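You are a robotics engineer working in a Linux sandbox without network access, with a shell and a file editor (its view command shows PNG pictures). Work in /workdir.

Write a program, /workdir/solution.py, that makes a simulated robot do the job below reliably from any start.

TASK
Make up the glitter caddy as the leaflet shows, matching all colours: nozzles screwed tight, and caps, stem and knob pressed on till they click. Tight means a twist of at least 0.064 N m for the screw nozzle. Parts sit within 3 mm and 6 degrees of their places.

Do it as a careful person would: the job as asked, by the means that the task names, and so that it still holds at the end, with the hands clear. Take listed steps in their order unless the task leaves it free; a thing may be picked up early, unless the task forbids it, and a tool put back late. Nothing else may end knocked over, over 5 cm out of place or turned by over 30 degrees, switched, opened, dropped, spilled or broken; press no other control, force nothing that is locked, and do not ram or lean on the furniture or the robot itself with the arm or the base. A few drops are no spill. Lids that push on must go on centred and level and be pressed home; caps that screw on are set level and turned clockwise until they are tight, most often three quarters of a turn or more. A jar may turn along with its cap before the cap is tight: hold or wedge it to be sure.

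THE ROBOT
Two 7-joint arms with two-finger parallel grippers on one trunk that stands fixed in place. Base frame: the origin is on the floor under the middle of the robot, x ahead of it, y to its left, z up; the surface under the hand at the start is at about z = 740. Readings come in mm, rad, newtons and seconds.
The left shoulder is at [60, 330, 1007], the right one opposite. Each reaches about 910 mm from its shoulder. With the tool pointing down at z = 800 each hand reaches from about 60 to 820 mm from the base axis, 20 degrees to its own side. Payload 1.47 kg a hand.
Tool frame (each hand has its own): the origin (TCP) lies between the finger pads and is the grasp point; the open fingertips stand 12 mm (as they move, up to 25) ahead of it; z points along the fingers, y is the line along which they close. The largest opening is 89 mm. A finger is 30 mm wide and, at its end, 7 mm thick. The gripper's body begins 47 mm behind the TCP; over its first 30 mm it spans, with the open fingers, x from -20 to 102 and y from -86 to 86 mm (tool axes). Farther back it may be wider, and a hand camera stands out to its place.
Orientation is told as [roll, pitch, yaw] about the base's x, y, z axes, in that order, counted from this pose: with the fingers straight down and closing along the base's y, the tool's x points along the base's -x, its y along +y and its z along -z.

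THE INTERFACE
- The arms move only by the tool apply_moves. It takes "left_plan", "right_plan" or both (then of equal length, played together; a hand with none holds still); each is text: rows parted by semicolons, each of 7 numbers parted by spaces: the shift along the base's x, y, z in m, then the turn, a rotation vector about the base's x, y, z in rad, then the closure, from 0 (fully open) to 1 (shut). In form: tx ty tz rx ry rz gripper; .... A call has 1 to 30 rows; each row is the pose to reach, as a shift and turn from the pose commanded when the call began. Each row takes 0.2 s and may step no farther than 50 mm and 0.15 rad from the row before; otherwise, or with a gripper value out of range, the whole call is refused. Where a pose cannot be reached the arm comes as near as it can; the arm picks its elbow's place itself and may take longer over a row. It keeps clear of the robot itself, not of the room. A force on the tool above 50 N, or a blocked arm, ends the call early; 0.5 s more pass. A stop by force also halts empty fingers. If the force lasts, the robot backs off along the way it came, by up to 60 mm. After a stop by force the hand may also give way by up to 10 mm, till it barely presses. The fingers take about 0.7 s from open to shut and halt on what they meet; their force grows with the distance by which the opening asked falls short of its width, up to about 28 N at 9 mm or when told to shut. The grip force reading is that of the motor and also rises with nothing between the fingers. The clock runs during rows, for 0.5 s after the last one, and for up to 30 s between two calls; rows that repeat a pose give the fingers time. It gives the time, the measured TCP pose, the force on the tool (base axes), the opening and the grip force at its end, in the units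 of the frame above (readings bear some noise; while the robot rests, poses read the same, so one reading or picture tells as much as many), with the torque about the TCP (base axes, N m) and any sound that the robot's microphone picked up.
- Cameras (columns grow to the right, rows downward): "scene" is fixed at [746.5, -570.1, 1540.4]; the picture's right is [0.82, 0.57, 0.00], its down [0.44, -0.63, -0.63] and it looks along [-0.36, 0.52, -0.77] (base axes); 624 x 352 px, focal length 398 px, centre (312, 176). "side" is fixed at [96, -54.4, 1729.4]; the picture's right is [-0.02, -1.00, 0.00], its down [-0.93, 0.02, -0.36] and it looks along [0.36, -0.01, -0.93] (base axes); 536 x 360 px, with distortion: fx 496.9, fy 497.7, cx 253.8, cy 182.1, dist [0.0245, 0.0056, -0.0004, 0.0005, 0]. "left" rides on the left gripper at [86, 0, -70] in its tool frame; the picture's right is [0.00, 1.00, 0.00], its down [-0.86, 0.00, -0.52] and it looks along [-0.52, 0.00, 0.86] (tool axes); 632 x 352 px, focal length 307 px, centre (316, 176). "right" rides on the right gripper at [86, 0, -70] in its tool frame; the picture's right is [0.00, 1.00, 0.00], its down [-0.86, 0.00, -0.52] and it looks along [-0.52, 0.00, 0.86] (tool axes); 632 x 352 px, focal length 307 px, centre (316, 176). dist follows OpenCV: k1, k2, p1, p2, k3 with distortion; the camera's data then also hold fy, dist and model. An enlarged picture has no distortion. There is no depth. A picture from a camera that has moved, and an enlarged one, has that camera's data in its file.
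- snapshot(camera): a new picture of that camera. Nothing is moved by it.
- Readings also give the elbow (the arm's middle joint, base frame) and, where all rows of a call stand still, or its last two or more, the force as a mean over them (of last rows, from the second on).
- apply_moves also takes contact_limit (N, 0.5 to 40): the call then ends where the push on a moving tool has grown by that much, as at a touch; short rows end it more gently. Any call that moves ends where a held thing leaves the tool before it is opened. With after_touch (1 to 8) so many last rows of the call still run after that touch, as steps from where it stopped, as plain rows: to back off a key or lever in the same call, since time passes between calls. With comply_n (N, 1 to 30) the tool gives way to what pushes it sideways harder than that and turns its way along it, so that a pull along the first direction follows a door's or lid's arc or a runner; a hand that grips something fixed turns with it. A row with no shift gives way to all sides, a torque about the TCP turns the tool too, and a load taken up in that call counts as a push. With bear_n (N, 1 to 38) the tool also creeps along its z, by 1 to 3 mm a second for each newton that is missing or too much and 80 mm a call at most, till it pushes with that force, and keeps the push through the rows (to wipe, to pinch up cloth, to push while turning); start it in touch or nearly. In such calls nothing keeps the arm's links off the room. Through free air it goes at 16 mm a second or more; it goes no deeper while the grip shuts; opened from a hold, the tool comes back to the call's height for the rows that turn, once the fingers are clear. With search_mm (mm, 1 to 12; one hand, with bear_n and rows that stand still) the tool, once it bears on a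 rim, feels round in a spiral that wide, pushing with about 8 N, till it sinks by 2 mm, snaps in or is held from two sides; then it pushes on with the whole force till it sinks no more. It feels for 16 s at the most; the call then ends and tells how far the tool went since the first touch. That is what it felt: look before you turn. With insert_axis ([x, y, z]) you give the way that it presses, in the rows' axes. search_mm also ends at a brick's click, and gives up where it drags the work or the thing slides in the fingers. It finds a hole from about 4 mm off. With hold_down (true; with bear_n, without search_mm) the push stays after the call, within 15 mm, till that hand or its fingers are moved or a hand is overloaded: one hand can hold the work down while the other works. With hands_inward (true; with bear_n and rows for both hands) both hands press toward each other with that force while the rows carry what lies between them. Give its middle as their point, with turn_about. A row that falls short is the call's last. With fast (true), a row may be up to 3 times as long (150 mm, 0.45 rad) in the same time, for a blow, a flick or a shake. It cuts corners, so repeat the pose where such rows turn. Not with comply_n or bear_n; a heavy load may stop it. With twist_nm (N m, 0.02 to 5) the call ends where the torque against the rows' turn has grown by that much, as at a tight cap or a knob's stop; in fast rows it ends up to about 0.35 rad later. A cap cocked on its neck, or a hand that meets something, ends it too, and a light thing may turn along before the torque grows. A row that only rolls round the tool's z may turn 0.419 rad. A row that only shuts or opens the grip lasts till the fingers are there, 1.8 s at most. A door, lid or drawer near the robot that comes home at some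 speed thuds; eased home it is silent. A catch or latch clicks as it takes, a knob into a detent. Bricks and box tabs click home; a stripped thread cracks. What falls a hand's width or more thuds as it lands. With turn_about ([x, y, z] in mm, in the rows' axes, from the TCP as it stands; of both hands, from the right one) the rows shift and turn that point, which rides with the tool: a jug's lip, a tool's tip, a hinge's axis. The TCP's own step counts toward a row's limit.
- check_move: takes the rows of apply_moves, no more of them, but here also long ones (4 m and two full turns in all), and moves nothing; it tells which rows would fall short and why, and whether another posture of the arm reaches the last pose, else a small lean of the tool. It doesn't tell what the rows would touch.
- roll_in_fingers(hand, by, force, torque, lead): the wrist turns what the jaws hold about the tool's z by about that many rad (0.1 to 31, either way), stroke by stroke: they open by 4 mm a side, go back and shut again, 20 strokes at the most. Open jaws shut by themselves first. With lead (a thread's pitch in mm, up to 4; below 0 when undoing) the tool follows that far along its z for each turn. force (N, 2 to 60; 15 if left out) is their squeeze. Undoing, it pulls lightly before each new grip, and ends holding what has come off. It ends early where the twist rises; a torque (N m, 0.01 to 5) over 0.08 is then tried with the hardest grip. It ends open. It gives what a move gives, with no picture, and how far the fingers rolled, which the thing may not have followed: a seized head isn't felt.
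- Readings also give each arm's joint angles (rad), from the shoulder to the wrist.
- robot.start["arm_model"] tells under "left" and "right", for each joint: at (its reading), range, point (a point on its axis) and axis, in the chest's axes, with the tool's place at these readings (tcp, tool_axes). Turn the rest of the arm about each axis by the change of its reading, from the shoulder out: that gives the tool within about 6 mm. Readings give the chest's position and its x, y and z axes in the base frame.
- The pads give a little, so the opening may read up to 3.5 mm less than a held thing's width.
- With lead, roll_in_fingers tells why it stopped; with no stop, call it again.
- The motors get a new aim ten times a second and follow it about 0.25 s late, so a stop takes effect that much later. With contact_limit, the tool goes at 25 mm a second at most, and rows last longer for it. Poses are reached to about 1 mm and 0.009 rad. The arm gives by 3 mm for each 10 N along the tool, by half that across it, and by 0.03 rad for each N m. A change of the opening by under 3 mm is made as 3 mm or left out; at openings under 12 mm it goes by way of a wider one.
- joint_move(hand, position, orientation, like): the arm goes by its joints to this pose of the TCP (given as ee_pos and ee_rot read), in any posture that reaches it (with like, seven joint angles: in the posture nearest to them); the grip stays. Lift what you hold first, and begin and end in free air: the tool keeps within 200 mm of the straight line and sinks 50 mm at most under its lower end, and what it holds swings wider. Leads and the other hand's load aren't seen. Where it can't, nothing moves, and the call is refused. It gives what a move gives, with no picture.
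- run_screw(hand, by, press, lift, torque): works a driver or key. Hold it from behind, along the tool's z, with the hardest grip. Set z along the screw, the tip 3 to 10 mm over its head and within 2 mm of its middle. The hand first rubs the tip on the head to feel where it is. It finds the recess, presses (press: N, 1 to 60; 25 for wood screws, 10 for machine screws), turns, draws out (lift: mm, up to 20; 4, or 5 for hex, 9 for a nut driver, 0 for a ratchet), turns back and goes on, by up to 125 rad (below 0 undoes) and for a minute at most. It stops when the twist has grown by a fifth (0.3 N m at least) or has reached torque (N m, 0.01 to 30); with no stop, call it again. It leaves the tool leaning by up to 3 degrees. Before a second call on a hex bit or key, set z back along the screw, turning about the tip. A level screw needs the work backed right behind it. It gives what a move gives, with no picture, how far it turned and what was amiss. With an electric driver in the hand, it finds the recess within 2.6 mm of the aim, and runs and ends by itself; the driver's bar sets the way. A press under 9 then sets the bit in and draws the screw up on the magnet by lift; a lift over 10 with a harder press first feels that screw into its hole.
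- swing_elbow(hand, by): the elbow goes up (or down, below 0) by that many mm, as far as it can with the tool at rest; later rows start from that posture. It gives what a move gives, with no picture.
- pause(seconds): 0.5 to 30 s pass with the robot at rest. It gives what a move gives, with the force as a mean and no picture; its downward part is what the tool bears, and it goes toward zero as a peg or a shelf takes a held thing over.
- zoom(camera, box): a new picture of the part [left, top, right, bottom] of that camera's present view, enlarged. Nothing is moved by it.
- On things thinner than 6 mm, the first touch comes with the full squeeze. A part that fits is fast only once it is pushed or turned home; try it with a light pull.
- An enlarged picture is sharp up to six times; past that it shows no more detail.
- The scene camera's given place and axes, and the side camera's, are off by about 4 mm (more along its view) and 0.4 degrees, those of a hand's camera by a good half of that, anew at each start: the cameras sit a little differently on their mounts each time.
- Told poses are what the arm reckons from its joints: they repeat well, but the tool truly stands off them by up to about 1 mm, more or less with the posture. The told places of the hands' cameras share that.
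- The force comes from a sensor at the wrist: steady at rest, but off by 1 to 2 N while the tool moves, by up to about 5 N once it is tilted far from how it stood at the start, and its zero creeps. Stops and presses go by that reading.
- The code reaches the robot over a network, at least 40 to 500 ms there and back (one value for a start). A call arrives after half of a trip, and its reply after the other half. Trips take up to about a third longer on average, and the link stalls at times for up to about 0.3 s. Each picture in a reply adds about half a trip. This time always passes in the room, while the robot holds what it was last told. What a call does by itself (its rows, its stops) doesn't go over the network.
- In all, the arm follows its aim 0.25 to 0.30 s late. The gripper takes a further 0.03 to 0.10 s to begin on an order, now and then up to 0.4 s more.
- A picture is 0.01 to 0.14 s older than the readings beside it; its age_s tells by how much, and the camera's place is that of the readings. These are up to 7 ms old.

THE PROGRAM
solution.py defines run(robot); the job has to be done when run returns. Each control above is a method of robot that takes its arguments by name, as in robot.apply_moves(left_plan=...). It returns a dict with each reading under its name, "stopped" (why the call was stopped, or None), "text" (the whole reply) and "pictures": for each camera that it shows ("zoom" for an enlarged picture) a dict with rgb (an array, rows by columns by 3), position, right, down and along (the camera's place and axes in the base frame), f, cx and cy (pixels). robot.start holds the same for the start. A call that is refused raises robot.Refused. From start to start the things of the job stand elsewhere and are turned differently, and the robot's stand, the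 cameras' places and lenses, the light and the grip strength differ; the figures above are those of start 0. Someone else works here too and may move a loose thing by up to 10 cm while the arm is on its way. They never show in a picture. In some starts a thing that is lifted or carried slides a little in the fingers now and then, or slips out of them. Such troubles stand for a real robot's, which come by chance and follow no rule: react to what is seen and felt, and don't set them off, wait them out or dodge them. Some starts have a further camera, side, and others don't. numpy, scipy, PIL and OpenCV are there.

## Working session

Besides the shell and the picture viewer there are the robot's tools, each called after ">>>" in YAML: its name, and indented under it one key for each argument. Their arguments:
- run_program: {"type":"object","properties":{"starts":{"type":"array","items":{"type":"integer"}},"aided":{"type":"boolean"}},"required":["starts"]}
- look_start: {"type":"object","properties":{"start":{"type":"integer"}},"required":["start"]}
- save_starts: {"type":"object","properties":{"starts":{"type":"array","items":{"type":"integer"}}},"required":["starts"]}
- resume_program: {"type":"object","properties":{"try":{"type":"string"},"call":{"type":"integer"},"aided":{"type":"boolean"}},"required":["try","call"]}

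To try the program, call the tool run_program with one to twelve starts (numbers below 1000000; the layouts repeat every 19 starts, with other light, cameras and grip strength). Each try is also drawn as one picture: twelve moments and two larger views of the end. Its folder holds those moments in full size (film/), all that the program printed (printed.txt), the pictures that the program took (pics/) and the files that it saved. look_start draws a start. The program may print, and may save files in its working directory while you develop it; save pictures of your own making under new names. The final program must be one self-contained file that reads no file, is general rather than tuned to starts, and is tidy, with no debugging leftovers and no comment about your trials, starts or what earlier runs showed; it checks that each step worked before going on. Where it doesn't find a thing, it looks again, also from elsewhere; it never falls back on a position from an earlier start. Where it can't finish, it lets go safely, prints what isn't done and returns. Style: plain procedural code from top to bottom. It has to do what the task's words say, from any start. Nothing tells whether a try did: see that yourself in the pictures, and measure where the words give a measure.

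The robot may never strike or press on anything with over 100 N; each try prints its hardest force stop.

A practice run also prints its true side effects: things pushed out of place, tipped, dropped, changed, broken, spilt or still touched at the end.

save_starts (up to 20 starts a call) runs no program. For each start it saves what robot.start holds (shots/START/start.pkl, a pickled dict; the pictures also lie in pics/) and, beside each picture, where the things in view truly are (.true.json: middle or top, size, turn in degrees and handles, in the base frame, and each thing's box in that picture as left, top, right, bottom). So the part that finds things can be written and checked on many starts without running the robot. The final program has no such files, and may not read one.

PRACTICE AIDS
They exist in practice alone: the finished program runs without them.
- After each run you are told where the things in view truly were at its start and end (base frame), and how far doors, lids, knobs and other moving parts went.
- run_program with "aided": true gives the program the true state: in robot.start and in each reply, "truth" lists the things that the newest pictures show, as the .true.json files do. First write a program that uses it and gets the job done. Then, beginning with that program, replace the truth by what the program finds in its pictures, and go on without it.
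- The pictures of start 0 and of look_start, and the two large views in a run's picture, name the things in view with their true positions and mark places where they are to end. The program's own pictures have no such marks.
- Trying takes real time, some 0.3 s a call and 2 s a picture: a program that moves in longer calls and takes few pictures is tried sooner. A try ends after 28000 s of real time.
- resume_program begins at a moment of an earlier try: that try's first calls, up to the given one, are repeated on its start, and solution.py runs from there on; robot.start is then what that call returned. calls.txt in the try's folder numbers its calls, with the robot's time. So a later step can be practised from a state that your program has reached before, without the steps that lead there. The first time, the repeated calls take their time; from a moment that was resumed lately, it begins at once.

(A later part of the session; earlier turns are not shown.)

```bash
cd /workdir; cat src/i_plan.py src/j_hand.py src/k_join.py src/l_run.py; cat dev/trace.py dev/inhand.py dev/build.py
```

```text
# ---------------------------------------------------------------- planning grips

def headroom(p, R, width):
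    """How high the hand is above the ground, open for a part or shut on it."""
    corners = np.vstack([hand_corners(p, R, width + spare) for spare in (0, SPARE)])
    return (corners[:, 2] - np.where(on_mat(corners, 2), MAT_Z, ground(corners))).min()


def tightness(p, R, width, balls):
    """The cost of having little room for the open hand."""
    room = clearance(p, R, width + SPARE, balls)
    return max(12 - room, 0) ** 2 / 50 if room > 1 else np.inf


def in_hand(thing, p, R):
    """A part in the tool frame, once the fingers have centred it and turned it square to them."""
    kind, axis = thing['kind'], R.T @ thing['axis']
    endwise = abs(axis[1]) > .7
    along = length_of(kind) / 2 if endwise else HOLD_LYING[kind]
    pivot = R.T @ (thing['base'] + along * thing['axis'] - p) * [1, 0, 1]
    axis = unit(axis * ([0, 1, 0] if endwise else [1, 0, 1]))
    return dict(thing, base=pivot - along * axis, axis=axis, stood=standing(thing),
                width=length_of(kind) - 1.5 if endwise else WIDTH[kind])


def bite(held):
    """How many mm of a held part's barrel lie between the pads."""
    shape = SHAPES[held['kind']]
    heights = np.arange(.5, shape[-1, 0])
    points = held['base'] + heights[np.interp(heights, *shape.T) == shape[:, 1].max(), None] * held['axis']
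    return ((np.abs(points[:, 0]) < 13.5) & (points[:, 2] < fingertip(held['width']) - 2)).sum()


def grip_at(thing, R, shift):
    """The TCP for a grip with these tool axes, as deep as the ground allows; shifted along the fingers' width."""
    kind, width = thing['kind'], in_hand(thing, STILL, R)['width']
    back = unit(UP - R[:, 1] * R[2, 1])
    if standing(thing):
        point = thing['base'] + HOLD_STANDING[kind] * UP
    else:
        along = HOLD_LYING[kind] if width == WIDTH[kind] else length_of(kind) / 2
        point = thing['base'] + along * thing['axis'] - back * WIDTH[kind] / 2
    p = point - R @ [-15 * np.clip(az_tilt(R)[1] / 50, -1, 1), 0, fingertip(width)] + shift * np.cross(R[:, 1], back)
    return p + back * max(1.5 - headroom(p, R, width), 0) / back[2]


def laid(held, spot, az):
    """The tool pose that lays a held part flat on a spot or stands it there, the part's pose, and how far it drops."""
    x, _, z = held['axis']
    R = frame(az, np.degrees(np.arctan2(x, -z) if held['stood'] else np.arctan2(z * np.sign(x), abs(x))))
    part = resting(held, spot, UP if held['stood'] else R @ held['axis'])
    p = part['base'] - R @ held['base']
    drop = max(.5 - headroom(p, R, held['width']), 0)
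    return p + drop * UP, R, part, drop


def levelled(thing):
    """A part that stands, or lies flat on even ground, with its pose made exact; else None."""
    if standing(thing):
        return thing
    outline = balls_of(thing['kind'], thing['base'], thing['axis'])[:, None, :3] + circle(STILL, 7, UP, 8)
    if abs(thing['axis'][2]) < .18 and np.ptp(ground(outline)) == 0:
        return resting(thing, middle_of(thing), heading(bearing(thing['axis'])))


def approaches(thing, to_fit):
    """Tool axes and shifts to grip a part with, each with its cost.

    To set a lying part upright afterwards, the hand must lean far over toward its top.
    """
    along, long = bearing(thing['axis']), length_of(thing['kind']) > 50
    if standing(thing):
        return [(abs(tilt) / 30, frame(az, tilt), 0) for az in range(0, 360, 15) for tilt in (0, 15, -15, 30, -28)]
    if to_fit:
        return [(rank / 3, frame(along + 180, tilt), 0) for rank, tilt in enumerate(SLANTS[thing['kind']])]
    yaws = [(0, 0, 0), (.5, 0, 20), (.5, 0, -20)] if long else [(0, 0, 0), (.6, 22, 0), (.6, -22, 0)]
    if not long:
        yaws += [(1.2 + 3 * abs(thing['axis'][2]) + abs(shift) / 10, 90, shift) for shift in (0, 6, -6)]
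    return [(cost + abs(tilt) / 50 + abs(roll) / 25,
             turn(heading(along + yaw) * np.radians(roll)) @ frame(along + yaw + flip, tilt), shift)
            for cost, yaw, shift in yaws for flip in (0, 180) for tilt in (0, 12, -12, 24, -24, 36)
            for roll in (0, 12, -12, 24, -24)]


def grips(thing, to_fit):
    """Ways to grip a part, as (cost, p, R). After mishaps, chance has a say in the costs."""
    balls, found = obstacles([thing]), []
    for cost, R, shift in approaches(thing, to_fit):
        p = grip_at(thing, R, shift)
        held = in_hand(thing, p, R)
        if bite(held) >= 4:
            cost += max(8 - bite(held), 0) / 4 + tightness(p, R, held['width'], balls)
            cost += 0 if to_fit else laid(held, W['mat'], 0)[3] / 3
            found.append((cost + W['chance'].uniform(0, .7) * W['mishaps'], p, R))
    return found


def placings(held, base):
    """Ways to bring a held part upright to a place in the caddy, as (cost, p, R)."""
    tilt = np.degrees(np.arctan2(held['axis'][0], -held['axis'][2]))
    balls = obstacles([t for t in W['fitted'].values() if norm((t['base'] - base)[:2]) < 20])
    poses = [(base - R @ held['base'], R) for R in (frame(az, tilt) for az in range(0, 360, 10))]
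    return [(tightness(p, R, held['width'], balls), p, R) for p, R in poses]


def strain_over(hand, point):
    return strain(hand, point, frame(outward(hand, point)))


def fitters(thing):
    """The hands that reach a part's place in the caddy about as well as any."""
    top = seat(thing['kind'], thing['colour']) + UP * (length_of(thing['kind']) + 20)
    strains = [strain_over(hand, top) for hand in HANDS]
    return [hand for hand, value in zip(HANDS, strains) if value <= min(strains) + 1]


def staging(hand):
    """Where to put down what a hand holds so that it can be gripped well: the tool's pose and the part's."""
    held, here, balls = W['held'][hand], pose(hand)[0], obstacles()
    spots = (W['mat'] + square(300, 25)).reshape(-1, 3)
    spots = spots[on_mat(spots, -25 - length_of(held['kind']) / 2)]
    costs = (np.linalg.norm(spots - here, axis=1) + np.linalg.norm(spots[:, :2] - W['caddy'][:2], axis=1) / 2) / 300
    best, hands = (np.inf,), fitters(held)
    for cost, spot in zip(np.sort(costs), spots[np.argsort(costs)]):
        if cost > best[0] or gap(np.r_[spot + 10 * UP, length_of(held['kind']) / 2][None], balls) < 25:
            continue
        for az in ALL_ROUND:
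            p, R, part, _ = laid(held, spot, az)
            total = cost + tightness(p, R, held['width'], balls)
            if total < best[0]:
                total += strain(hand, p, R)
            if total < best[0] and held['stood']:
                total += min(5, *(strain_over(other, spot + 50 * UP) for other in hands))
            elif total < best[0]:
                total += (cheapest(grips(part, True), hands) or [5])[0]
            if total < best[0]:
                best = (total, p, R, part)
    if best[0] == np.inf:
        raise Trouble('there is no room to put a part down')
    return best[1:]
# ---------------------------------------------------------------- picking up and putting down

def height(hand):
    return pose(hand)[0][2]


def feel_down(hand, z, step, limit=3.):
    """Go down to a height; whether something was met on the way."""
    return bool(nudge(hand, UP * (z - height(hand)), step, contact_limit=limit))


def holds(hand, width):
    return abs(reading(hand, 'width') - width) < 2


def let_go(hand, rise=40.):
    set_fingers(hand, reading(hand, 'width') + SPARE)
    W['held'][hand] = None
    nudge(hand, rise * UP, 15)


def still_there(view, thing):
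    """Whether a picture shows a part just where it is thought to be."""
    if thing['kind'] == 'stem' and standing(thing):
        return True
    views = [at_scale(close_up(view, thing), middle_of(thing), 2)]
    shift = climb(lambda xy: agreement(views, dict(thing, base=thing['base'] + [*xy, 0])), [0, 0], 2 * np.eye(2), 1)[0]
    return support(views, thing)[1] > .1 and norm(shift) < 4


def pick_up(hand, thing, p, R):
    width, balls = in_hand(thing, p, R)['width'], balls_of(thing['kind'], thing['base'], thing['axis'])
    hover = p + UP * max((balls[:, 2] + balls[:, 3]).max() + 8 - hand_corners(p, R, width)[:, 2].min(), 25)
    travel(hand, hover, R, width + SPARE, 2)
    if not still_there(picture_of(hand, middle_of(thing), .7 * ZOOM[thing['kind']]), thing):
        raise Trouble(f'the {name_of(thing)} has moved')
    home_in(hand, hover, R)
    feel_down(hand, p[2], 3)
    if height(hand) > p[2] + 3:
        raise Trouble(f'something is in the way of the {name_of(thing)}')
    set_fingers(hand, 0)
    if not holds(hand, width):
        let_go(hand)
        W['doubts'].append(thing)
        raise Trouble(f'the fingers missed the {name_of(thing)}')
    W['held'][hand] = in_hand(thing, *pose(hand))
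    forget(thing)
    if nudge(hand, 25 * UP, 9) or not holds(hand, width):
        remember(thing)
        raise Trouble(f'the {name_of(thing)} did not come along')


def put_down(hand):
    p, R, part = staging(hand)
    travel(hand, p + 18 * UP, R, settle=1)
    feel_down(hand, p[2] - 6, 2, 2)
    let_go(hand)
    remember({key: part[key] for key in ('kind', 'colour', 'base', 'axis')})


def fetch(kind, colour):
    """Pick a part up so that it can be set upright, laying it down again first if need be. Gives the hand."""
    for tries in range(4):
        thing = locate(kind, colour)
        level = levelled(thing)
        if level:
            remember(level)
            thing = level
        plan = level and cheapest(grips(thing, True), fitters(thing))
        if plan and (plan[0] < 2.5 + tries + W['mishaps'] or standing(thing)):
            check_caddy(plan[1])
            pick_up(plan[1], thing, *plan[2:])
            return plan[1]
        plan = cheapest(grips(thing, False))
        if not plan:
            raise Trouble(f'the {colour} {kind} cannot be reached')
        pick_up(plan[1], thing, *plan[2:])
        put_down(plan[1])
    raise Trouble(f'the {colour} {kind} will not lie well')
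# ---------------------------------------------------------------- putting together

def spiral(step, rings):
    """Points of a hexagonal grid round nought, the nearest first."""
    points = [step * (i * heading(0) + j * heading(60)) for i in range(-rings, rings + 1) for j in range(-rings, rings + 1)
              if abs(i + j) <= rings]
    return sorted(points, key=lambda point: (round(norm(point), 1), bearing(point)))


def set_on(hand):
    """Lower the held part onto its place; where it lands on a rim, lift it and try next to that."""
    held = W['held'][hand]
    kind, colour = held['kind'], held['colour']
    base = seat(kind, colour) + PROUD[kind] * UP
    plan = cheapest(placings(held, base), [hand])
    if not plan:
        raise Trouble(f'there is no room to fit the {name_of(held)}')
    p, R = plan[2:]
    travel(hand, p + UP * (ENTRY[kind] + 14), R, settle=2)
    for offset in spiral(*SEARCH[kind]):
        home_in(hand, p + offset + UP * (ENTRY[kind] + 4), R)
        met = feel_down(hand, p[2] - 4, 1.5)
        if met and height(hand) > p[2] + 3:
            met = feel_down(hand, p[2] - 4, 1, 4)
        if not holds(hand, held['width']) or not met:
            raise Trouble(f'the {name_of(held)} met nothing at its place')
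        if height(hand) < p[2] + 3:
            W['fitted'][kind, colour] = dict(kind=kind, colour=colour, base=base, axis=UP)
            return
        nudge(hand, UP * (p[2] + ENTRY[kind] + 5 - height(hand)))
    raise Trouble(f'the {name_of(held)} does not go on')


def push_home(hand):
    """Push down, harder and harder, till a click is heard; then ease off. Whether it clicked."""
    way = -UP - .35 * heading(outward(hand, pose(hand)[0]))      # under load the arm gives outward
    clicks, gone = W['clicks'], 0
    while W['clicks'] == clicks and gone < 32 and reading(hand, 'contact_force')[2] < 45.5:
        step = 2.5 if reading(hand, 'contact_force')[2] < 36 else 1
        gone += step
        if nudge(hand, way * step):
            return W['clicks'] > clicks
    nudge(hand, -way * gone)
    return W['clicks'] > clicks


def press_on(kind, colour):
    """Press on a part's top with the shut fingers till it clicks."""
    def touching():
        return seat(kind, colour) + UP * (length_of(kind) + fingertip(0))

    balls = obstacles([t for t in W['fitted'].values() if t['colour'] == colour or colour not in CUPS])
    plan = cheapest([(max(8 - clearance(touching(), frame(az), 0, balls), 0), touching(), frame(az)) for az in ALL_ROUND])
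    if not plan:
        raise Trouble(f'the {colour} {kind} cannot be pressed')
    _, hand, _, R = plan
    check_caddy(hand)
    travel(hand, touching() + 22 * UP, R, 0, 1)
    met = feel_down(hand, touching()[2] - 4, 1.5)
    proud = height(hand) - touching()[2]
    if not met:
        del W['fitted'][kind, colour]
        raise Trouble(f'the {colour} {kind} is not on its place')
    clicked = push_home(hand)
    nudge(hand, 30 * UP)
    if not clicked:
        raise Trouble(f'the {colour} {kind} did not click')


def wedge(hand, force):
    """Lean the gripped bottle over till it jams in its cup."""
    away = heading(outward(hand, pose(hand)[0]))
    for _ in range(9):
        row = (.3 * away, np.cross(UP, away) * np.radians(.8), 0)
        play(hand, [row] * 3, bear_n=BEAR, turn_about=[0, 0, 768 - height(hand)])
        if -reading(hand, 'contact_force') @ away > force:
            break


def stroke(hand, p, R, side_force):
    """Grip the nozzle and turn it clockwise once; then let go and turn back.

    Gives the angle turned, how far the nozzle sank, and whether the twist ended the turn.
    """
    home_in(hand, p, R)
    set_fingers(hand, 0)
    if not holds(hand, WIDTH['nozzle']):
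        return None
    play(hand, [(STILL, STILL, 0)] * 3, bear_n=BEAR)
    if side_force:
        wedge(hand, side_force)
    steps = [.04] * 8 + [.08] * 11 if side_force else [.15, .3] + [.405] * 11
    top, axis = height(hand), pose(hand)[1][:, 2] if side_force else -UP
    stopped = play(hand, [(STILL, axis * angle, 0) for angle in np.cumsum(steps)],
                   bear_n=BEAR, twist_nm=TIGHT if side_force else .06)
    sunk, az = top - height(hand), az_tilt(pose(hand)[1])[0]
    angle = np.radians((az_tilt(R)[0] - az + 30) % 360 - 30)
    eased = UP * .6 * max(reading(hand, 'contact_force')[2], 0)
    follow(hand, [(np.r_[p[:2], height(hand)] + eased, frame(az))], 0, WIDTH['nozzle'] + 10)
    count = int(abs(angle) / .41) + 1
    play(hand, [(STILL, UP * angle * k / count, W['opening'][hand]) for k in range(1, count + 1)])
    return angle, sunk, 'torque' in str(stopped)


def screw_tight(colour):
    """Run a nozzle down its thread. The bottle turns along before it is tight, so the last turn is made with it wedged."""
    nozzle = W['fitted']['nozzle', colour]
    plan = cheapest([(0, nozzle['base'] + 27.5 * UP, frame(outward(hand, nozzle['base']))) for hand in HANDS])
    if not plan:
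        raise Trouble(f'the {colour} nozzle cannot be reached')
    hand = plan[1]
    check_caddy(hand)
    R = frame(outward(hand, nozzle['base']) + 142)
    travel(hand, nozzle['base'] + 65 * UP, R, WIDTH['nozzle'] + SPARE, 1)
    if feel_down(hand, nozzle['base'][2] + 27.5, 3):
        raise Trouble(f'something is in the way of the {colour} nozzle')
    side_force, wedged = 0, 0
    for _ in range(30):
        result = stroke(hand, nozzle['base'] + 27.5 * UP, R, side_force)
        if not result:
            del W['fitted']['nozzle', colour]
            raise Trouble(f'the {colour} nozzle is not on its bottle')
        angle, sunk, stopped = result
        run_down = sunk > .6 * angle * PITCH
        nozzle['base'][2] = max(nozzle['base'][2] - angle * PITCH * run_down, SEAT_Z['nozzle'])
        if stopped and nozzle['base'][2] > SEAT_Z['nozzle'] + 6:
            raise Trouble(f'the {colour} nozzle sits askew')
        if stopped and side_force:
            nozzle['base'][2] = SEAT_Z['nozzle']
            return nudge(hand, 45 * UP, 15)
        wedged += side_force > 0
        side_force = 0 if side_force or (run_down and not stopped) else min(7 + 2 * wedged, 12)
    raise Trouble(f'the {colour} nozzle does not get tight')
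# ---------------------------------------------------------------- the job

def free_hands():
    """After a mishap: rise, and put down whatever is still held."""
    for hand in HANDS:
        held = W['held'][hand]
        if not W['parked'][hand]:
            if held and reading(hand, 'width') < WIDTH[held['kind']] / 2:
                W['held'][hand] = held = None
            if not held and W['opening'][hand] < 1 and reading(hand, 'width') > 3:
                set_fingers(hand, reading(hand, 'width') + SPARE)
            nudge(hand, 35 * UP, 12)
            if held:
                put_down(hand)


def fit(kind, colour):
    """One step of the leaflet, taken up again from where it stands after any mishap."""
    for attempt in range(8):
        try:
            W['mishaps'] = attempt
            if attempt:
                free_hands()
            if (kind, colour) not in W['fitted']:
                hand = fetch(kind, colour)
                W['clicks'] = 0
                set_on(hand)
                if kind in ('stem', 'knob') and not W['clicks']:
                    push_home(hand)
                let_go(hand, 55)
            if kind == 'nozzle':
                screw_tight(colour)
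            elif kind != 'bottle' and not W['clicks']:
                press_on(kind, colour)
            W['fitted'][kind, colour]['base'] = seat(kind, colour)
            return
        except Trouble as trouble:
            print(f'{trouble}; trying again')
    raise Lost(f'the {colour} {kind} could not be fitted')


def run(robot):
    begin(robot)
    to_do = list(PARTS)
    try:
        get_bearings()
        survey()
        while to_do:
            fit(*to_do[0])
            to_do.pop(0)
    except (Trouble, Lost) as trouble:
        print(f'giving up: {trouble}')
    try:
        free_hands()
        for hand in HANDS:
            park(hand)
    except Trouble as trouble:
        print(f'the hands could not be parked: {trouble}')
    print('not done: ' + ', '.join(f'{colour} {kind}' for kind, colour in to_do) if to_do else 'the caddy is made up')
import pickle, functools, traceback, time
np.set_printoptions(precision=1, suppress=True, linewidth=250)
_T = dict(calls=0, depth=0, out=open('trace.txt', 'w'), views=[], ctx=[])
def note(*a):
    _T['out'].write(f"{W['now']['time_s']:7.1f} #{_T['calls']:<4d} " + ' ' * _T['depth'] + ' '.join(map(str, a)) + '\n'); _T['out'].flush()
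def _short(x):
    if isinstance(x, dict) and 'kind' in x:
        return f"<{name_of(x)} {middle_of(x)} az{bearing(x['axis']):.0f} el{np.degrees(np.arcsin(np.clip(x['axis'][2], -1, 1))):.0f}>"
    if isinstance(x, dict) or callable(x): return '.'
    if isinstance(x, np.ndarray) and x.shape == (3, 3): return 'R(%.0f,%.0f,%.0f)' % (*az_tilt(x), np.degrees(np.arcsin(x[2, 1])))
    if isinstance(x, (list, tuple)): return '(' + ','.join(map(_short, x[:5])) + ')'
    if isinstance(x, float): return '%.2f' % x
    return str(x)
def _near(P, d=16):
    return [(t['name'].split()[-1], t['centre'], t['yaw'], t['tilt']) for t in W['now'].get('truth') or [] if norm(np.array(t['centre']) - P) < d]
def _wrap(name, enter=True):
    f = globals()[name]
    @functools.wraps(f)
    def g(*a, **k):
        if enter: note(name, *map(_short, a))
        _T['depth'] += 1; _T['ctx'].append(name)
        try: r = f(*a, **k)
        except (Trouble, Lost) as e:
            if not getattr(e, 'seen', 0): note('!!', name, e); e.seen = 1
            raise
        finally: _T['depth'] -= 1; _T['ctx'].pop()
        if r is not None or not enter: note('=', name, _short(r), _near(middle_of(r)) if isinstance(r, dict) and 'kind' in r else '')
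        if name == 'check_caddy': note('  caddy', W['caddy'], _near(np.r_[W['caddy'][:2], 762]))
        if name == 'survey': note('  things', *map(_short, W['things']))
        return r
    globals()[name] = g
for _n in 'fit survey pick_up put_down set_on push_home press_on screw_tight free_hands calibrate check_caddy find_caddy'.split(): _wrap(_n)
for _n in 'inspect still_there stroke'.split(): _wrap(_n, False)
_call = call
def call(control, **k):
    _T['calls'] += 1
    r = _call(control, **k)
    if control == 'apply_moves':
        h = 'left' if 'left_plan' in k else 'right'; o = {a: b for a, b in k.items() if not a.endswith('_plan')}
        last = k[h + '_plan'].split(';')[-1].split()
        if o or r['stopped'] or r.get('heard') or 'push_home' in _T['ctx'] or not any(map(float, last[:6])):
            note('  .', h[0], ' '.join(f'{a[:5]}={_short(b)}' for a, b in o.items() if a != 'turn_about'), pose(h)[0], 'F', reading(h, 'contact_force'), 'Tz%.3f' % (reading(h, 'ft_torque') @ pose(h)[1][:, 2]), 'w', r[h + '_width'], 'STOP ' + r['stopped'][:90] if r['stopped'] else '', r.get('heard') or '')
    elif r.get('heard') or r['stopped']: note('  .', control, r['stopped'], r.get('heard'))
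    return r
_picture_of = picture_of
def picture_of(hand, point, zoom):
    v = _picture_of(hand, point, zoom)
    _T['views'].append(dict({a: b for a, b in v.items() if a != 'rgb'}, call=_T['calls'], ctx=tuple(_T['ctx']), truth=W['now'].get('truth'), point=point, held=W['held'][hand], state=pickle.dumps({k: W[k] for k in ('things', 'fitted', 'caddy', 'block', 'mat', 'board', 'tint') if k in W})))
    return v
_fit = fit
def fit(kind, colour):
    pickle.dump({k: v for k, v in W.items() if k not in ('robot', 'now')}, open(f"W_{_T['calls']:04d}_{colour}_{kind}.pkl", 'wb'))
    try: return _fit(kind, colour)
    finally: pickle.dump(_T['views'], open('views.pkl', 'wb'))
_run = run
def run(robot):
    try: _run(robot)
    except Exception: traceback.print_exc()
    pickle.dump(_T['views'], open('views.pkl', 'wb'))
    print('t', W['now']['time_s'], 'calls', _T['calls'], 'cpu %.0f' % time.process_time())
_travel = travel
def travel(hand, p, R, opening=None, settle=0):
    if W['held'][hand] and _T['ctx'][-1:] == ['set_on']: _peek(hand)
    _travel(hand, p, R, opening, settle)
    if W['held'][hand] and _T['ctx'][-1:] == ['set_on']: _peek(hand)
def _peek(hand):
    p, R = pose(hand); h = W['held'][hand]; P = p + R @ middle_of(h)
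    picture_of(hand, P, dict(bottle=1.5, stem=1.2).get(h['kind'], 3)); note('  held', P, _near(P))
import glob,sys
parts=[open(f).read().strip('\n') for f in sorted(glob.glob('/workdir/src/*.py'))+sys.argv[1:]]
open('/workdir/solution.py','w').write('\n\n\n'.join(parts)+'\n')
```

```bash
cd /workdir; ls runs | tail -8; ls runs/025_start60 | head -50; grep -n -v "  \. " runs/025_start60/trace.txt | cut -c1-230 | sed -n 1,260p
```

```text
024_start51
024_start53
024_start55
024_start56
025_start60
025_start61
025_start62
025_start63
W_0060_green_bottle.pkl
W_0088_yellow_bottle.pkl
W_0118_red_bottle.pkl
W_0172_white_bottle.pkl
W_0204_purple_bottle.pkl
W_0236_blue_bottle.pkl
W_0279_green_nozzle.pkl
W_0394_yellow_nozzle.pkl
W_0615_red_nozzle.pkl
W_0723_white_nozzle.pkl
W_0859_purple_nozzle.pkl
W_0979_blue_nozzle.pkl
W_1136_green_cap.pkl
W_1183_yellow_cap.pkl
W_1248_red_cap.pkl
W_1313_white_cap.pkl
W_1362_purple_cap.pkl
W_1413_blue_cap.pkl
W_1497_wood_stem.pkl
W_1527_pink_knob.pkl
calls.txt
film
film.png
pics
printed.txt
solution.py
trace.txt
views.pkl
1:    5.4 #1    calibrate right
2:    5.4 #1     find_caddy right
3:   31.6 #18   calibrate left
4:   31.6 #18    find_caddy left
5:   62.2 #37   survey
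6:   93.5 #60     things <red bottle [637.1   7.5 758.6] az0 el0> <blue bottle [650.4 269.4 752.6] az0 el0> <pink knob [ 307.8 -100.9  756. ] az0 el90> <purple bottle [542.5 343.5 777.5] az0 el90> <white bottle [ 592.7 -146.7  777
7:   93.5 #60   fit bottle green
8:  119.2 #66    = inspect <green bottle [ 499.5 -137.   777.5] az0 el90> [('bottle', [500.0, -137.0, 777.0], 62.0, 0)]
9:  119.2 #66    check_caddy right
10:  123.8 #68      caddy [489.2  89.8 329.9] [('caddy', [490.0, 90.0, 762.0], -90.0, 0)]
11:  123.8 #68    pick_up right <green bottle [ 499.5 -137.   777.5] az0 el90> [ 499.5 -137.   799. ] R(-30,0,0)
12:  130.3 #73     = still_there True 
15:  139.4 #78    set_on right
16:  139.4 #79       held [ 499.8 -136.8  802. ] [('bottle', [500.0, -137.0, 802.0], 62.0, 0)]
17:  144.5 #83       held [441.6  62.  823.9] [('bottle', [442.0, 62.0, 824.0], 63.0, 0)]
20:  154.5 #88   fit bottle yellow
21:  170.0 #98    = inspect <yellow bottle [499.6 249.6 777.5] az0 el90> [('bottle', [499.0, 249.0, 777.0], -24.0, 0)]
22:  170.0 #98    check_caddy left
23:  174.4 #100     caddy [490.6  90.3 329.9] [('caddy', [490.0, 90.0, 762.0], -90.0, 0)]
24:  174.4 #100   pick_up left <yellow bottle [499.6 249.6 777.5] az0 el90> [499.6 249.6 799. ] R(60,0,0)
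25:  181.2 #105    = still_there True 
28:  188.1 #108   set_on left
29:  188.1 #109      held [499.4 249.6 802.5] [('bottle', [499.0, 249.0, 802.0], -24.0, 0)]
30:  193.0 #113      held [491.4  37.  823.4] [('bottle', [491.0, 37.0, 824.0], -63.0, 0)]
33:  203.0 #118  fit bottle red
34:  211.2 #124   = inspect <red bottle [640.5   8.  758.7] az1 el13> [('bottle', [639.0, 8.0, 760.0], 113.0, 75)]
35:  211.2 #124   pick_up left <red bottle [640.5   8.  758.7] az1 el13> [631.7   7.9 773.5] R(181,0,0)
36:  223.4 #128    = still_there True 
39:  231.6 #133   put_down left
42:  255.9 #147   = inspect <red bottle [556.4 -30.3 758.6] az-150 el0> [('bottle', [555.0, -31.0, 759.0], -60.0, 90)]
43:  255.9 #147   check_caddy left
44:  260.6 #149     caddy [490.9  90.6 330. ] [('caddy', [490.0, 90.0, 762.0], -90.0, 0)]
45:  260.6 #149   pick_up left <red bottle [556.4 -30.3 758.6] az-150 el0> [536.2 -42.  774.1] R(30,55,0)
46:  271.1 #155    = still_there True 
49:  279.7 #160   set_on left
50:  279.7 #161      held [556.1 -29.7 783. ] [('bottle', [555.0, -30.0, 783.0], -60.0, 90)]
51:  288.8 #167      held [537.5  62.8 823.4] [('bottle', [536.0, 62.0, 824.0], 6.0, 0)]
54:  298.8 #172  fit bottle white
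55:  313.1 #181   = inspect <white bottle [ 593.5 -146.9  777.5] az0 el90> [('bottle', [594.0, -147.0, 777.0], -88.0, 0)]
56:  313.1 #181   check_caddy right
57:  318.2 #185     caddy [489.1  89.8 330. ] [('caddy', [490.0, 90.0, 762.0], -90.0, 0)]
58:  318.2 #185   pick_up right <white bottle [ 593.5 -146.9  777.5] az0 el90> [ 593.5 -146.9  799. ] R(-30,0,0)
59:  323.2 #189    = still_there True 
62:  332.4 #194   set_on right
63:  332.4 #195      held [ 593.3 -147.6  802.5] [('bottle', [594.0, -148.0, 803.0], -87.0, 1)]
64:  339.2 #199      held [535.8 117.1 824.4] [('bottle', [536.0, 117.0, 825.0], -107.0, 1)]
67:  349.8 #204  fit bottle purple
68:  363.2 #213   = inspect <purple bottle [542.3 343.  777.5] az0 el90> [('bottle', [542.0, 342.0, 777.0], -25.0, 0)]
69:  363.2 #213   check_caddy left
70:  370.6 #217     caddy [491.1  90.5 330. ] [('caddy', [490.0, 90.0, 762.0], -90.0, 0)]
71:  370.6 #217   pick_up left <purple bottle [542.3 343.  777.5] az0 el90> [542.3 343.  799. ] R(-60,0,0)
72:  376.9 #221    = still_there True 
75:  385.9 #226   set_on left
76:  385.9 #227      held [541.8 343.2 802.4] [('bottle', [541.0, 342.0, 802.0], -25.0, 0)]
77:  390.9 #231      held [491.1 146.6 824.1] [('bottle', [490.0, 146.0, 824.0], -24.0, 0)]
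80:  400.8 #236  fit bottle blue
81:  405.0 #240   = inspect <blue bottle [650.4 269.4 752.6] az1 el0> [('bottle', [650.0, 269.0, 752.0], 92.0, 90)]
82:  405.0 #240   pick_up left <blue bottle [650.4 269.4 752.6] az1 el0> [642.  265.5 770.6] R(181,0,12)
83:  410.9 #242    = still_there True 
86:  419.1 #247   put_down left
89:  444.0 #260   = inspect <blue bottle [551.2 217.8 758.7] az60 el-0> [('bottle', [551.0, 218.0, 759.0], -30.0, 90)]
90:  444.0 #260   check_caddy left
91:  448.0 #262     caddy [490.8  90.7 330.1] [('caddy', [490.0, 90.0, 762.0], -90.0, 0)]
92:  448.0 #262   pick_up left <blue bottle [551.2 217.8 758.6] az60 el0> [563.  238.  774.1] R(240,55,0)
93:  450.8 #264    = still_there True 
96:  458.9 #269   set_on left
97:  458.9 #270      held [551.4 217.9 783.5] [('bottle', [551.0, 218.0, 784.0], -30.0, 90)]
98:  468.6 #274      held [442.3 118.  824.1] [('bottle', [442.0, 117.0, 825.0], -79.0, 0)]
101:  478.3 #279  fit nozzle green
102:  493.6 #288   = inspect <green nozzle [462.7 -67.9 755.9] az-178 el1> [('nozzle', [462.0, -68.0, 756.0], 92.0, 90)]
103:  493.6 #288   check_caddy left
104:  496.3 #290    find_caddy left
105:  501.3 #294     caddy [490.7  90.4 330.1] [('caddy', [490.0, 90.0, 762.0], -90.0, 0)]
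106:  501.3 #294   pick_up left <green nozzle [462.7 -67.9 755.8] az-178 el0> [459.6 -68.  774.8] R(2,52,0)
107:  512.4 #300    = still_there True 
110:  520.1 #305   set_on left
111:  520.1 #306      held [463.  -68.1 780.4] [('nozzle', [462.0, -68.0, 781.0], 92.0, 90)]
112:  527.9 #311      held [442.6  62.7 851.4] [('nozzle', [442.0, 62.0, 852.0], 11.0, 1)]
115:  535.2 #316   screw_tight green
116:  535.2 #316    check_caddy left
117:  541.2 #321      caddy [490.6  90.3 334.4] [('caddy', [490.0, 90.0, 762.0], -90.0, 0)]
122:  563.3 #330    = stroke (4.91,2.60,False) 
126:  578.7 #337    = stroke (4.90,2.20,False) 
130:  594.1 #344    = stroke (4.91,2.40,False) 
134:  608.5 #351    = stroke (4.90,1.90,False) 
138:  623.7 #358    = stroke (4.91,2.30,False) 
142:  637.6 #365    = stroke (4.90,2.00,False) 
146:  652.9 #372    = stroke (4.90,1.50,False) 
150:  664.1 #379    = stroke (2.38,0.70,True) 
161:  683.9 #393    = stroke (0.19,0.20,True) 
162:  685.2 #394  fit nozzle yellow
163:  701.0 #404   = inspect <yellow nozzle [ 422.8 -206.7  755.8] az47 el0> [('nozzle', [424.0, -206.0, 756.0], -43.0, 90)]
164:  701.0 #404   check_caddy left
165:  712.3 #409     caddy [492.5  88.3 331. ] [('caddy', [492.0, 88.0, 762.0], -89.0, 0)]
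166:  712.3 #409   pick_up left <yellow nozzle [ 422.8 -206.7  755.8] az47 el0> [ 424.9 -204.5  774.8] R(227,52,-0)
167:  723.1 #415    = still_there True 
170:  730.8 #420   set_on left
171:  730.8 #421      held [ 422.1 -205.5  780.2] [('nozzle', [422.0, -204.0, 780.0], -45.0, 90)]
172:  740.8 #427      held [494.1  33.6 852.9] [('nozzle', [493.0, 33.0, 856.0], -139.0, 3)]
174:  745.5 #430    !! set_on the yellow nozzle met nothing at its place
175:  745.5 #430   free_hands
176:  746.9 #431    put_down left
179:  772.8 #446   = inspect <yellow nozzle [478.2 -82.  757.7] az28 el8> [('nozzle', [479.0, -82.0, 759.0], -61.0, 90)]
180:  772.8 #446   check_caddy left
181:  783.4 #451    find_caddy left
182:  792.2 #456     caddy [492.9  89.  331.2] [('caddy', [492.0, 88.0, 762.0], -89.0, 0)]
183:  792.2 #456   pick_up left <yellow nozzle [478.2 -82.  755.8] az28 el0> [480.9 -80.6 774.8] R(208,52,0)
184:  797.8 #460    = still_there True 
187:  803.2 #463   set_on left
188:  803.2 #464      held [478.4 -81.7 780.4] [('nozzle', [479.0, -81.0, 784.0], -76.0, 90)]
189:  813.2 #470      held [494.2  34.  854.1] [('nozzle', [491.0, 32.0, 856.0], -140.0, 1)]
198:  838.1 #489    !! set_on the yellow nozzle met nothing at its place
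199:  838.1 #489   free_hands
200:  839.4 #490    put_down left
203:  867.9 #507   = inspect <yellow nozzle [ 432.4 -124.5  755.5] az61 el-5> [('nozzle', [433.0, -124.0, 756.0], -30.0, 90)]
204:  867.9 #507   check_caddy left
205:  877.8 #512     caddy [492.7  88.2 331.2] [('caddy', [492.0, 88.0, 762.0], -89.0, 0)]
206:  877.8 #512   pick_up left <yellow nozzle [ 432.4 -124.5  755.8] az61 el0> [ 433.9 -121.8  774.8] R(241,52,0)
207:  888.3 #518    = still_there True 
210:  896.1 #523   set_on left
211:  896.1 #524      held [ 431.6 -124.2  780.4] [('nozzle', [431.0, -124.0, 780.0], -30.0, 90)]
212:  906.3 #530      held [494.1  34.  852.4] [('nozzle', [494.0, 34.0, 854.0], -130.0, 1)]
215:  914.2 #535   screw_tight yellow
216:  914.2 #535    check_caddy left
217:  920.1 #540      caddy [492.7  88.1 331.4] [('caddy', [492.0, 88.0, 762.0], -89.0, 0)]
222:  946.2 #550    = stroke (4.91,2.20,False) 
226:  960.6 #557    = stroke (4.90,1.70,False) 
230:  974.2 #563    = stroke (4.90,1.70,False) 
234:  988.8 #570    = stroke (4.91,1.70,False) 
238: 1003.1 #577    = stroke (4.90,1.70,False) 
242: 1017.6 #584    = stroke (4.91,1.60,False) 
246: 1030.7 #591    = stroke (4.90,1.90,False) 
250: 1042.7 #598    = stroke (2.78,1.20,True) 
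263: 1063.1 #614    = stroke (0.03,0.10,True) 
264: 1064.6 #615  fit nozzle red
265: 1074.8 #623   = inspect <red nozzle [536.7 406.3 755.6] az-48 el-2> [('nozzle', [536.0, 406.0, 756.0], 43.0, 90)]
266: 1074.8 #623   check_caddy left
267: 1081.2 #627     caddy [494.   86.6 332. ] [('caddy', [493.0, 87.0, 762.0], -88.0, 0)]
268: 1081.2 #627   pick_up left <red nozzle [536.7 406.3 755.8] az-48 el0> [538.7 404.1 774.8] R(132,52,-0)
269: 1088.0 #631    = still_there True 
272: 1095.6 #636   set_on left
273: 1095.6 #637      held [536.7 405.6 780.8] [('nozzle', [536.0, 405.0, 781.0], 43.0, 90)]
274: 1103.9 #643      held [543.1  60.9 851.7] [('nozzle', [542.0, 60.0, 852.0], 79.0, 1)]
277: 1111.1 #648   screw_tight red
278: 1111.1 #648    check_caddy left
279: 1114.1 #650      caddy [493.8  86.8 332. ] [('caddy', [493.0, 86.0, 762.0], -88.0, 0)]
284: 1134.9 #659    = stroke (4.91,1.60,False) 
288: 1149.0 #666    = stroke (4.90,2.00,False) 
292: 1163.0 #673    = stroke (4.91,1.80,False) 
296: 1175.8 #680    = stroke (4.90,2.00,False) 
300: 1190.1 #687    = stroke (4.90,2.00,False) 
304: 1203.1 #694    = stroke (4.91,1.40,False) 
308: 1217.4 #701    = stroke (4.91,1.50,False) 
312: 1229.2 #708    = stroke (2.76,1.10,True) 
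323: 1247.0 #722    = stroke (0.05,0.00,True) 
324: 1248.4 #723  fit nozzle white
325: 1262.4 #732   = inspect <white nozzle [352.9 274.1 755.8] az-85 el0> []
326: 1262.4 #732   pick_up left <white nozzle [352.9 274.1 755.8] az-85 el0> [356.6 282.  776.4] R(-85,0,12)
327: 1268.0 #736    = still_there True 
330: 1275.6 #741   put_down left
333: 1307.7 #756   = inspect <white nozzle [552.5 191.5 755.2] az90 el-9> []
334: 1307.7 #756   check_caddy left
335: 1310.1 #758    find_caddy left
336: 1319.3 #763     caddy [495.9  85.8 332. ] [('caddy', [495.0, 86.0, 762.0], -88.0, 0)]
337: 1319.3 #763   pick_up left <white nozzle [552.5 191.5 755.8] az90 el0> [552.5 194.5 774.8] R(270,52,0)
338: 1321.8 #765    = still_there True 
341: 1329.6 #770   set_on left
342: 1329.6 #771      held [551.8 192.2 780.8] []
343: 1338.6 #775      held [541.8 115.  852. ] []
346: 1345.0 #779   screw_tight white
347: 1345.0 #779    check_caddy left
348: 1350.5 #784      caddy [495.4  85.6 331.8] [('caddy', [495.0, 85.0, 762.0], -88.0, 0)]
353: 1372.6 #793    = stroke (4.90,1.50,False) 
357: 1385.4 #800    = stroke (4.90,1.70,False) 
361: 1399.3 #807    = stroke (4.91,1.70,False) 
365: 1415.1 #814    = stroke (4.90,1.70,False) 
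369: 1430.0 #821    = stroke (4.90,1.70,False) 
373: 1443.6 #828    = stroke (4.91,1.70,False) 
377: 1458.1 #835    = stroke (4.90,1.70,False) 
381: 1470.0 #842    = stroke (2.70,0.80,True) 
394: 1492.5 #858    = stroke (0.18,0.20,True) 
395: 1493.8 #859  fit nozzle purple
396: 1512.3 #869   = inspect <purple nozzle [ 640.9 -207.2  749.7] az-57 el-1> [('nozzle', [642.0, -207.0, 750.0], -147.0, 90)]
397: 1512.3 #869   check_caddy right
398: 1517.1 #873     caddy [496.2  84.7 331. ] [('caddy', [497.0, 85.0, 762.0], -89.0, 0)]
399: 1517.1 #873   pick_up right <purple nozzle [ 640.9 -207.2  749.8] az-57 el0> [ 642.6 -209.8  768.8] R(123,52,0)
400: 1523.2 #877    = still_there True 
403: 1530.9 #882   set_on right
404: 1530.9 #883      held [ 640.6 -207.5  773.7] [('nozzle', [641.0, -207.0, 773.0], -147.0, 90)]
405: 1540.2 #887      held [494.9 139.9 852. ] [('nozzle', [495.0, 140.0, 852.0], 128.0, 1)]
408: 1547.7 #892   screw_tight purple
409: 1547.7 #892    check_caddy left
410: 1556.3 #897     find_caddy left
411: 1565.0 #902      caddy [497.5  85.4 331.1] [('caddy', [497.0, 85.0, 762.0], -89.0, 0)]
416: 1590.7 #913    = stroke (4.90,1.70,False) 
420: 1605.1 #920    = stroke (4.91,1.90,False) 
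424: 1618.4 #927    = stroke (4.90,1.90,False) 
428: 1633.0 #934    = stroke (4.91,2.00,False) 
432: 1647.0 #941    = stroke (4.91,1.60,False) 
436: 1661.9 #948    = stroke (4.90,1.80,False) 
440: 1675.5 #955    = stroke (4.90,1.80,False) 
444: 1686.9 #962    = stroke (3.00,0.50,True) 
457: 1707.2 #978    = stroke (0.03,-0.20,True) 
458: 1708.5 #979  fit nozzle blue
459: 1721.4 #986   = inspect <blue nozzle [ 504.7 -187.4  755.9] az-2 el1> [('nozzle', [505.0, -187.0, 756.0], 88.0, 90)]
460: 1721.4 #986   pick_up right <blue nozzle [ 504.7 -187.4  755.8] az-2 el0> [ 497.2 -187.1  772.6] R(20,0,0)
461: 1729.3 #991    = still_there True 
465: 1738.2 #997    !! pick_up the fingers missed the blue nozzle
466: 1738.2 #997   free_hands
467: 1746.9 #1004  = inspect <blue nozzle [ 504.7 -186.7  756.1] az0 el1> [('nozzle', [505.0, -187.0, 756.0], 89.0, 90)]
468: 1746.9 #1004  pick_up right <blue nozzle [ 504.7 -186.7  755.8] az0 el0> [ 497.2 -186.7  772.6] R(0,0,0)
469: 1755.7 #1009   = still_there True 
472: 1763.2 #1014  put_down right
475: 1789.2 #1028  = inspect <blue nozzle [526.5 -84.4 755.9] az-59 el1> [('nozzle', [527.0, -84.0, 756.0], 31.0, 90)]
476: 1789.2 #1028  check_caddy right
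477: 1791.8 #1030   find_caddy right
478: 1800.4 #1037    caddy [497.4  84.1 330.4] [('caddy', [498.0, 85.0, 762.0], -89.0, 0)]
479: 1800.4 #1037  pick_up right <blue nozzle [526.5 -84.4 755.8] az-59 el0> [528.1 -87.  774.8] R(121,52,0)
480: 1811.0 #1043   = still_there True 
483: 1818.8 #1048  set_on right
484: 1818.8 #1049     held [526.6 -84.1 780.3] [('nozzle', [527.0, -84.0, 780.0], 32.0, 90)]
485: 1827.4 #1053     held [449.3 110.8 852.1] [('nozzle', [449.0, 111.0, 852.0], -91.0, 1)]
488: 1833.6 #1057  screw_tight blue
489: 1833.6 #1057   check_caddy left
490: 1842.4 #1062     caddy [498.6  84.6 334.9] [('caddy', [498.0, 85.0, 762.0], -89.0, 0)]
495: 1865.8 #1073   = stroke (4.90,2.20,False) 
499: 1881.6 #1080   = stroke (4.91,2.20,False) 
503: 1895.7 #1086   = stroke (4.91,1.90,False) 
507: 1910.6 #1093   = stroke (4.90,1.60,False) 
511: 1925.6 #1100   = stroke (4.91,1.60,False) 
515: 1940.8 #1107   = stroke (4.90,1.40,False) 
519: 1955.5 #1114   = stroke (4.90,1.50,False) 
523: 1966.8 #1121   = stroke (2.68,0.80,True) 
534: 1984.7 #1135   = stroke (0.06,0.00,True) 
535: 1986.1 #1136 fit cap green
536: 1998.1 #1142  = inspect <green cap [355.3 -18.  753.6] az-86 el-0> [('cap', [355.0, -18.0, 753.0], 5.0, 90)]
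537: 1998.1 #1142  check_caddy right
538: 2006.6 #1147    caddy [496.9  82.  331.7] [('caddy', [498.0, 82.0, 762.0], -88.0, 0)]
539: 2006.6 #1147  pick_up right <green cap [355.3 -18.  753.5] az-86 el0> [355.8 -25.1 774.4] R(94,54,-0)
540: 2017.5 #1153   = still_there True 
543: 2025.1 #1158  set_on right
544: 2025.1 #1159     held [355.3 -18.3 778.3] [('cap', [355.0, -19.0, 778.0], 2.0, 91)]
545: 2033.6 #1165     held [449.8  52.3 865.5] [('cap', [451.0, 52.0, 866.0], 147.0, 1)]
548: 2042.8 #1170  press_on cap green
549: 2042.8 #1170   check_caddy right
550: 2045.8 #1172     caddy [497.3  82.1 331.8] [('caddy', [498.0, 82.0, 762.0], -88.0, 0)]
552: 2055.0 #1176   push_home right
559: 2060.6 #1182   = push_home True 
560: 2061.7 #1183 fit cap yellow
561: 2075.2 #1192  = inspect <yellow cap [303.1 370.  753.5] az64 el0> [('cap', [303.0, 370.0, 753.0], -26.0, 90)]
562: 2075.2 #1192  pick_up left <yellow cap [303.1 370.  753.5] az64 el0> [305.5 364.  776.1] R(244,-0,12)
563: 2081.1 #1196   = still_there True 
566: 2088.9 #1201  put_down left
569: 2119.1 #1215  = inspect <yellow cap [552.6 265.7 753.6] az60 el-0> [('cap', [552.0, 265.0, 753.0], -30.0, 90)]
570: 2119.1 #1215  check_caddy left
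571: 2121.9 #1217    caddy [498.7  82.5 331.8] [('caddy', [498.0, 82.0, 762.0], -88.0, 0)]
572: 2121.9 #1217  pick_up left <yellow cap [552.6 265.7 753.5] az60 el0> [557.6 274.3 773. ] R(240,60,0)
573: 2124.8 #1219   = still_there True 
576: 2132.5 #1224  set_on left
577: 2132.5 #1225     held [552.1 265.2 779. ] [('cap', [552.0, 265.0, 779.0], -30.0, 90)]
```

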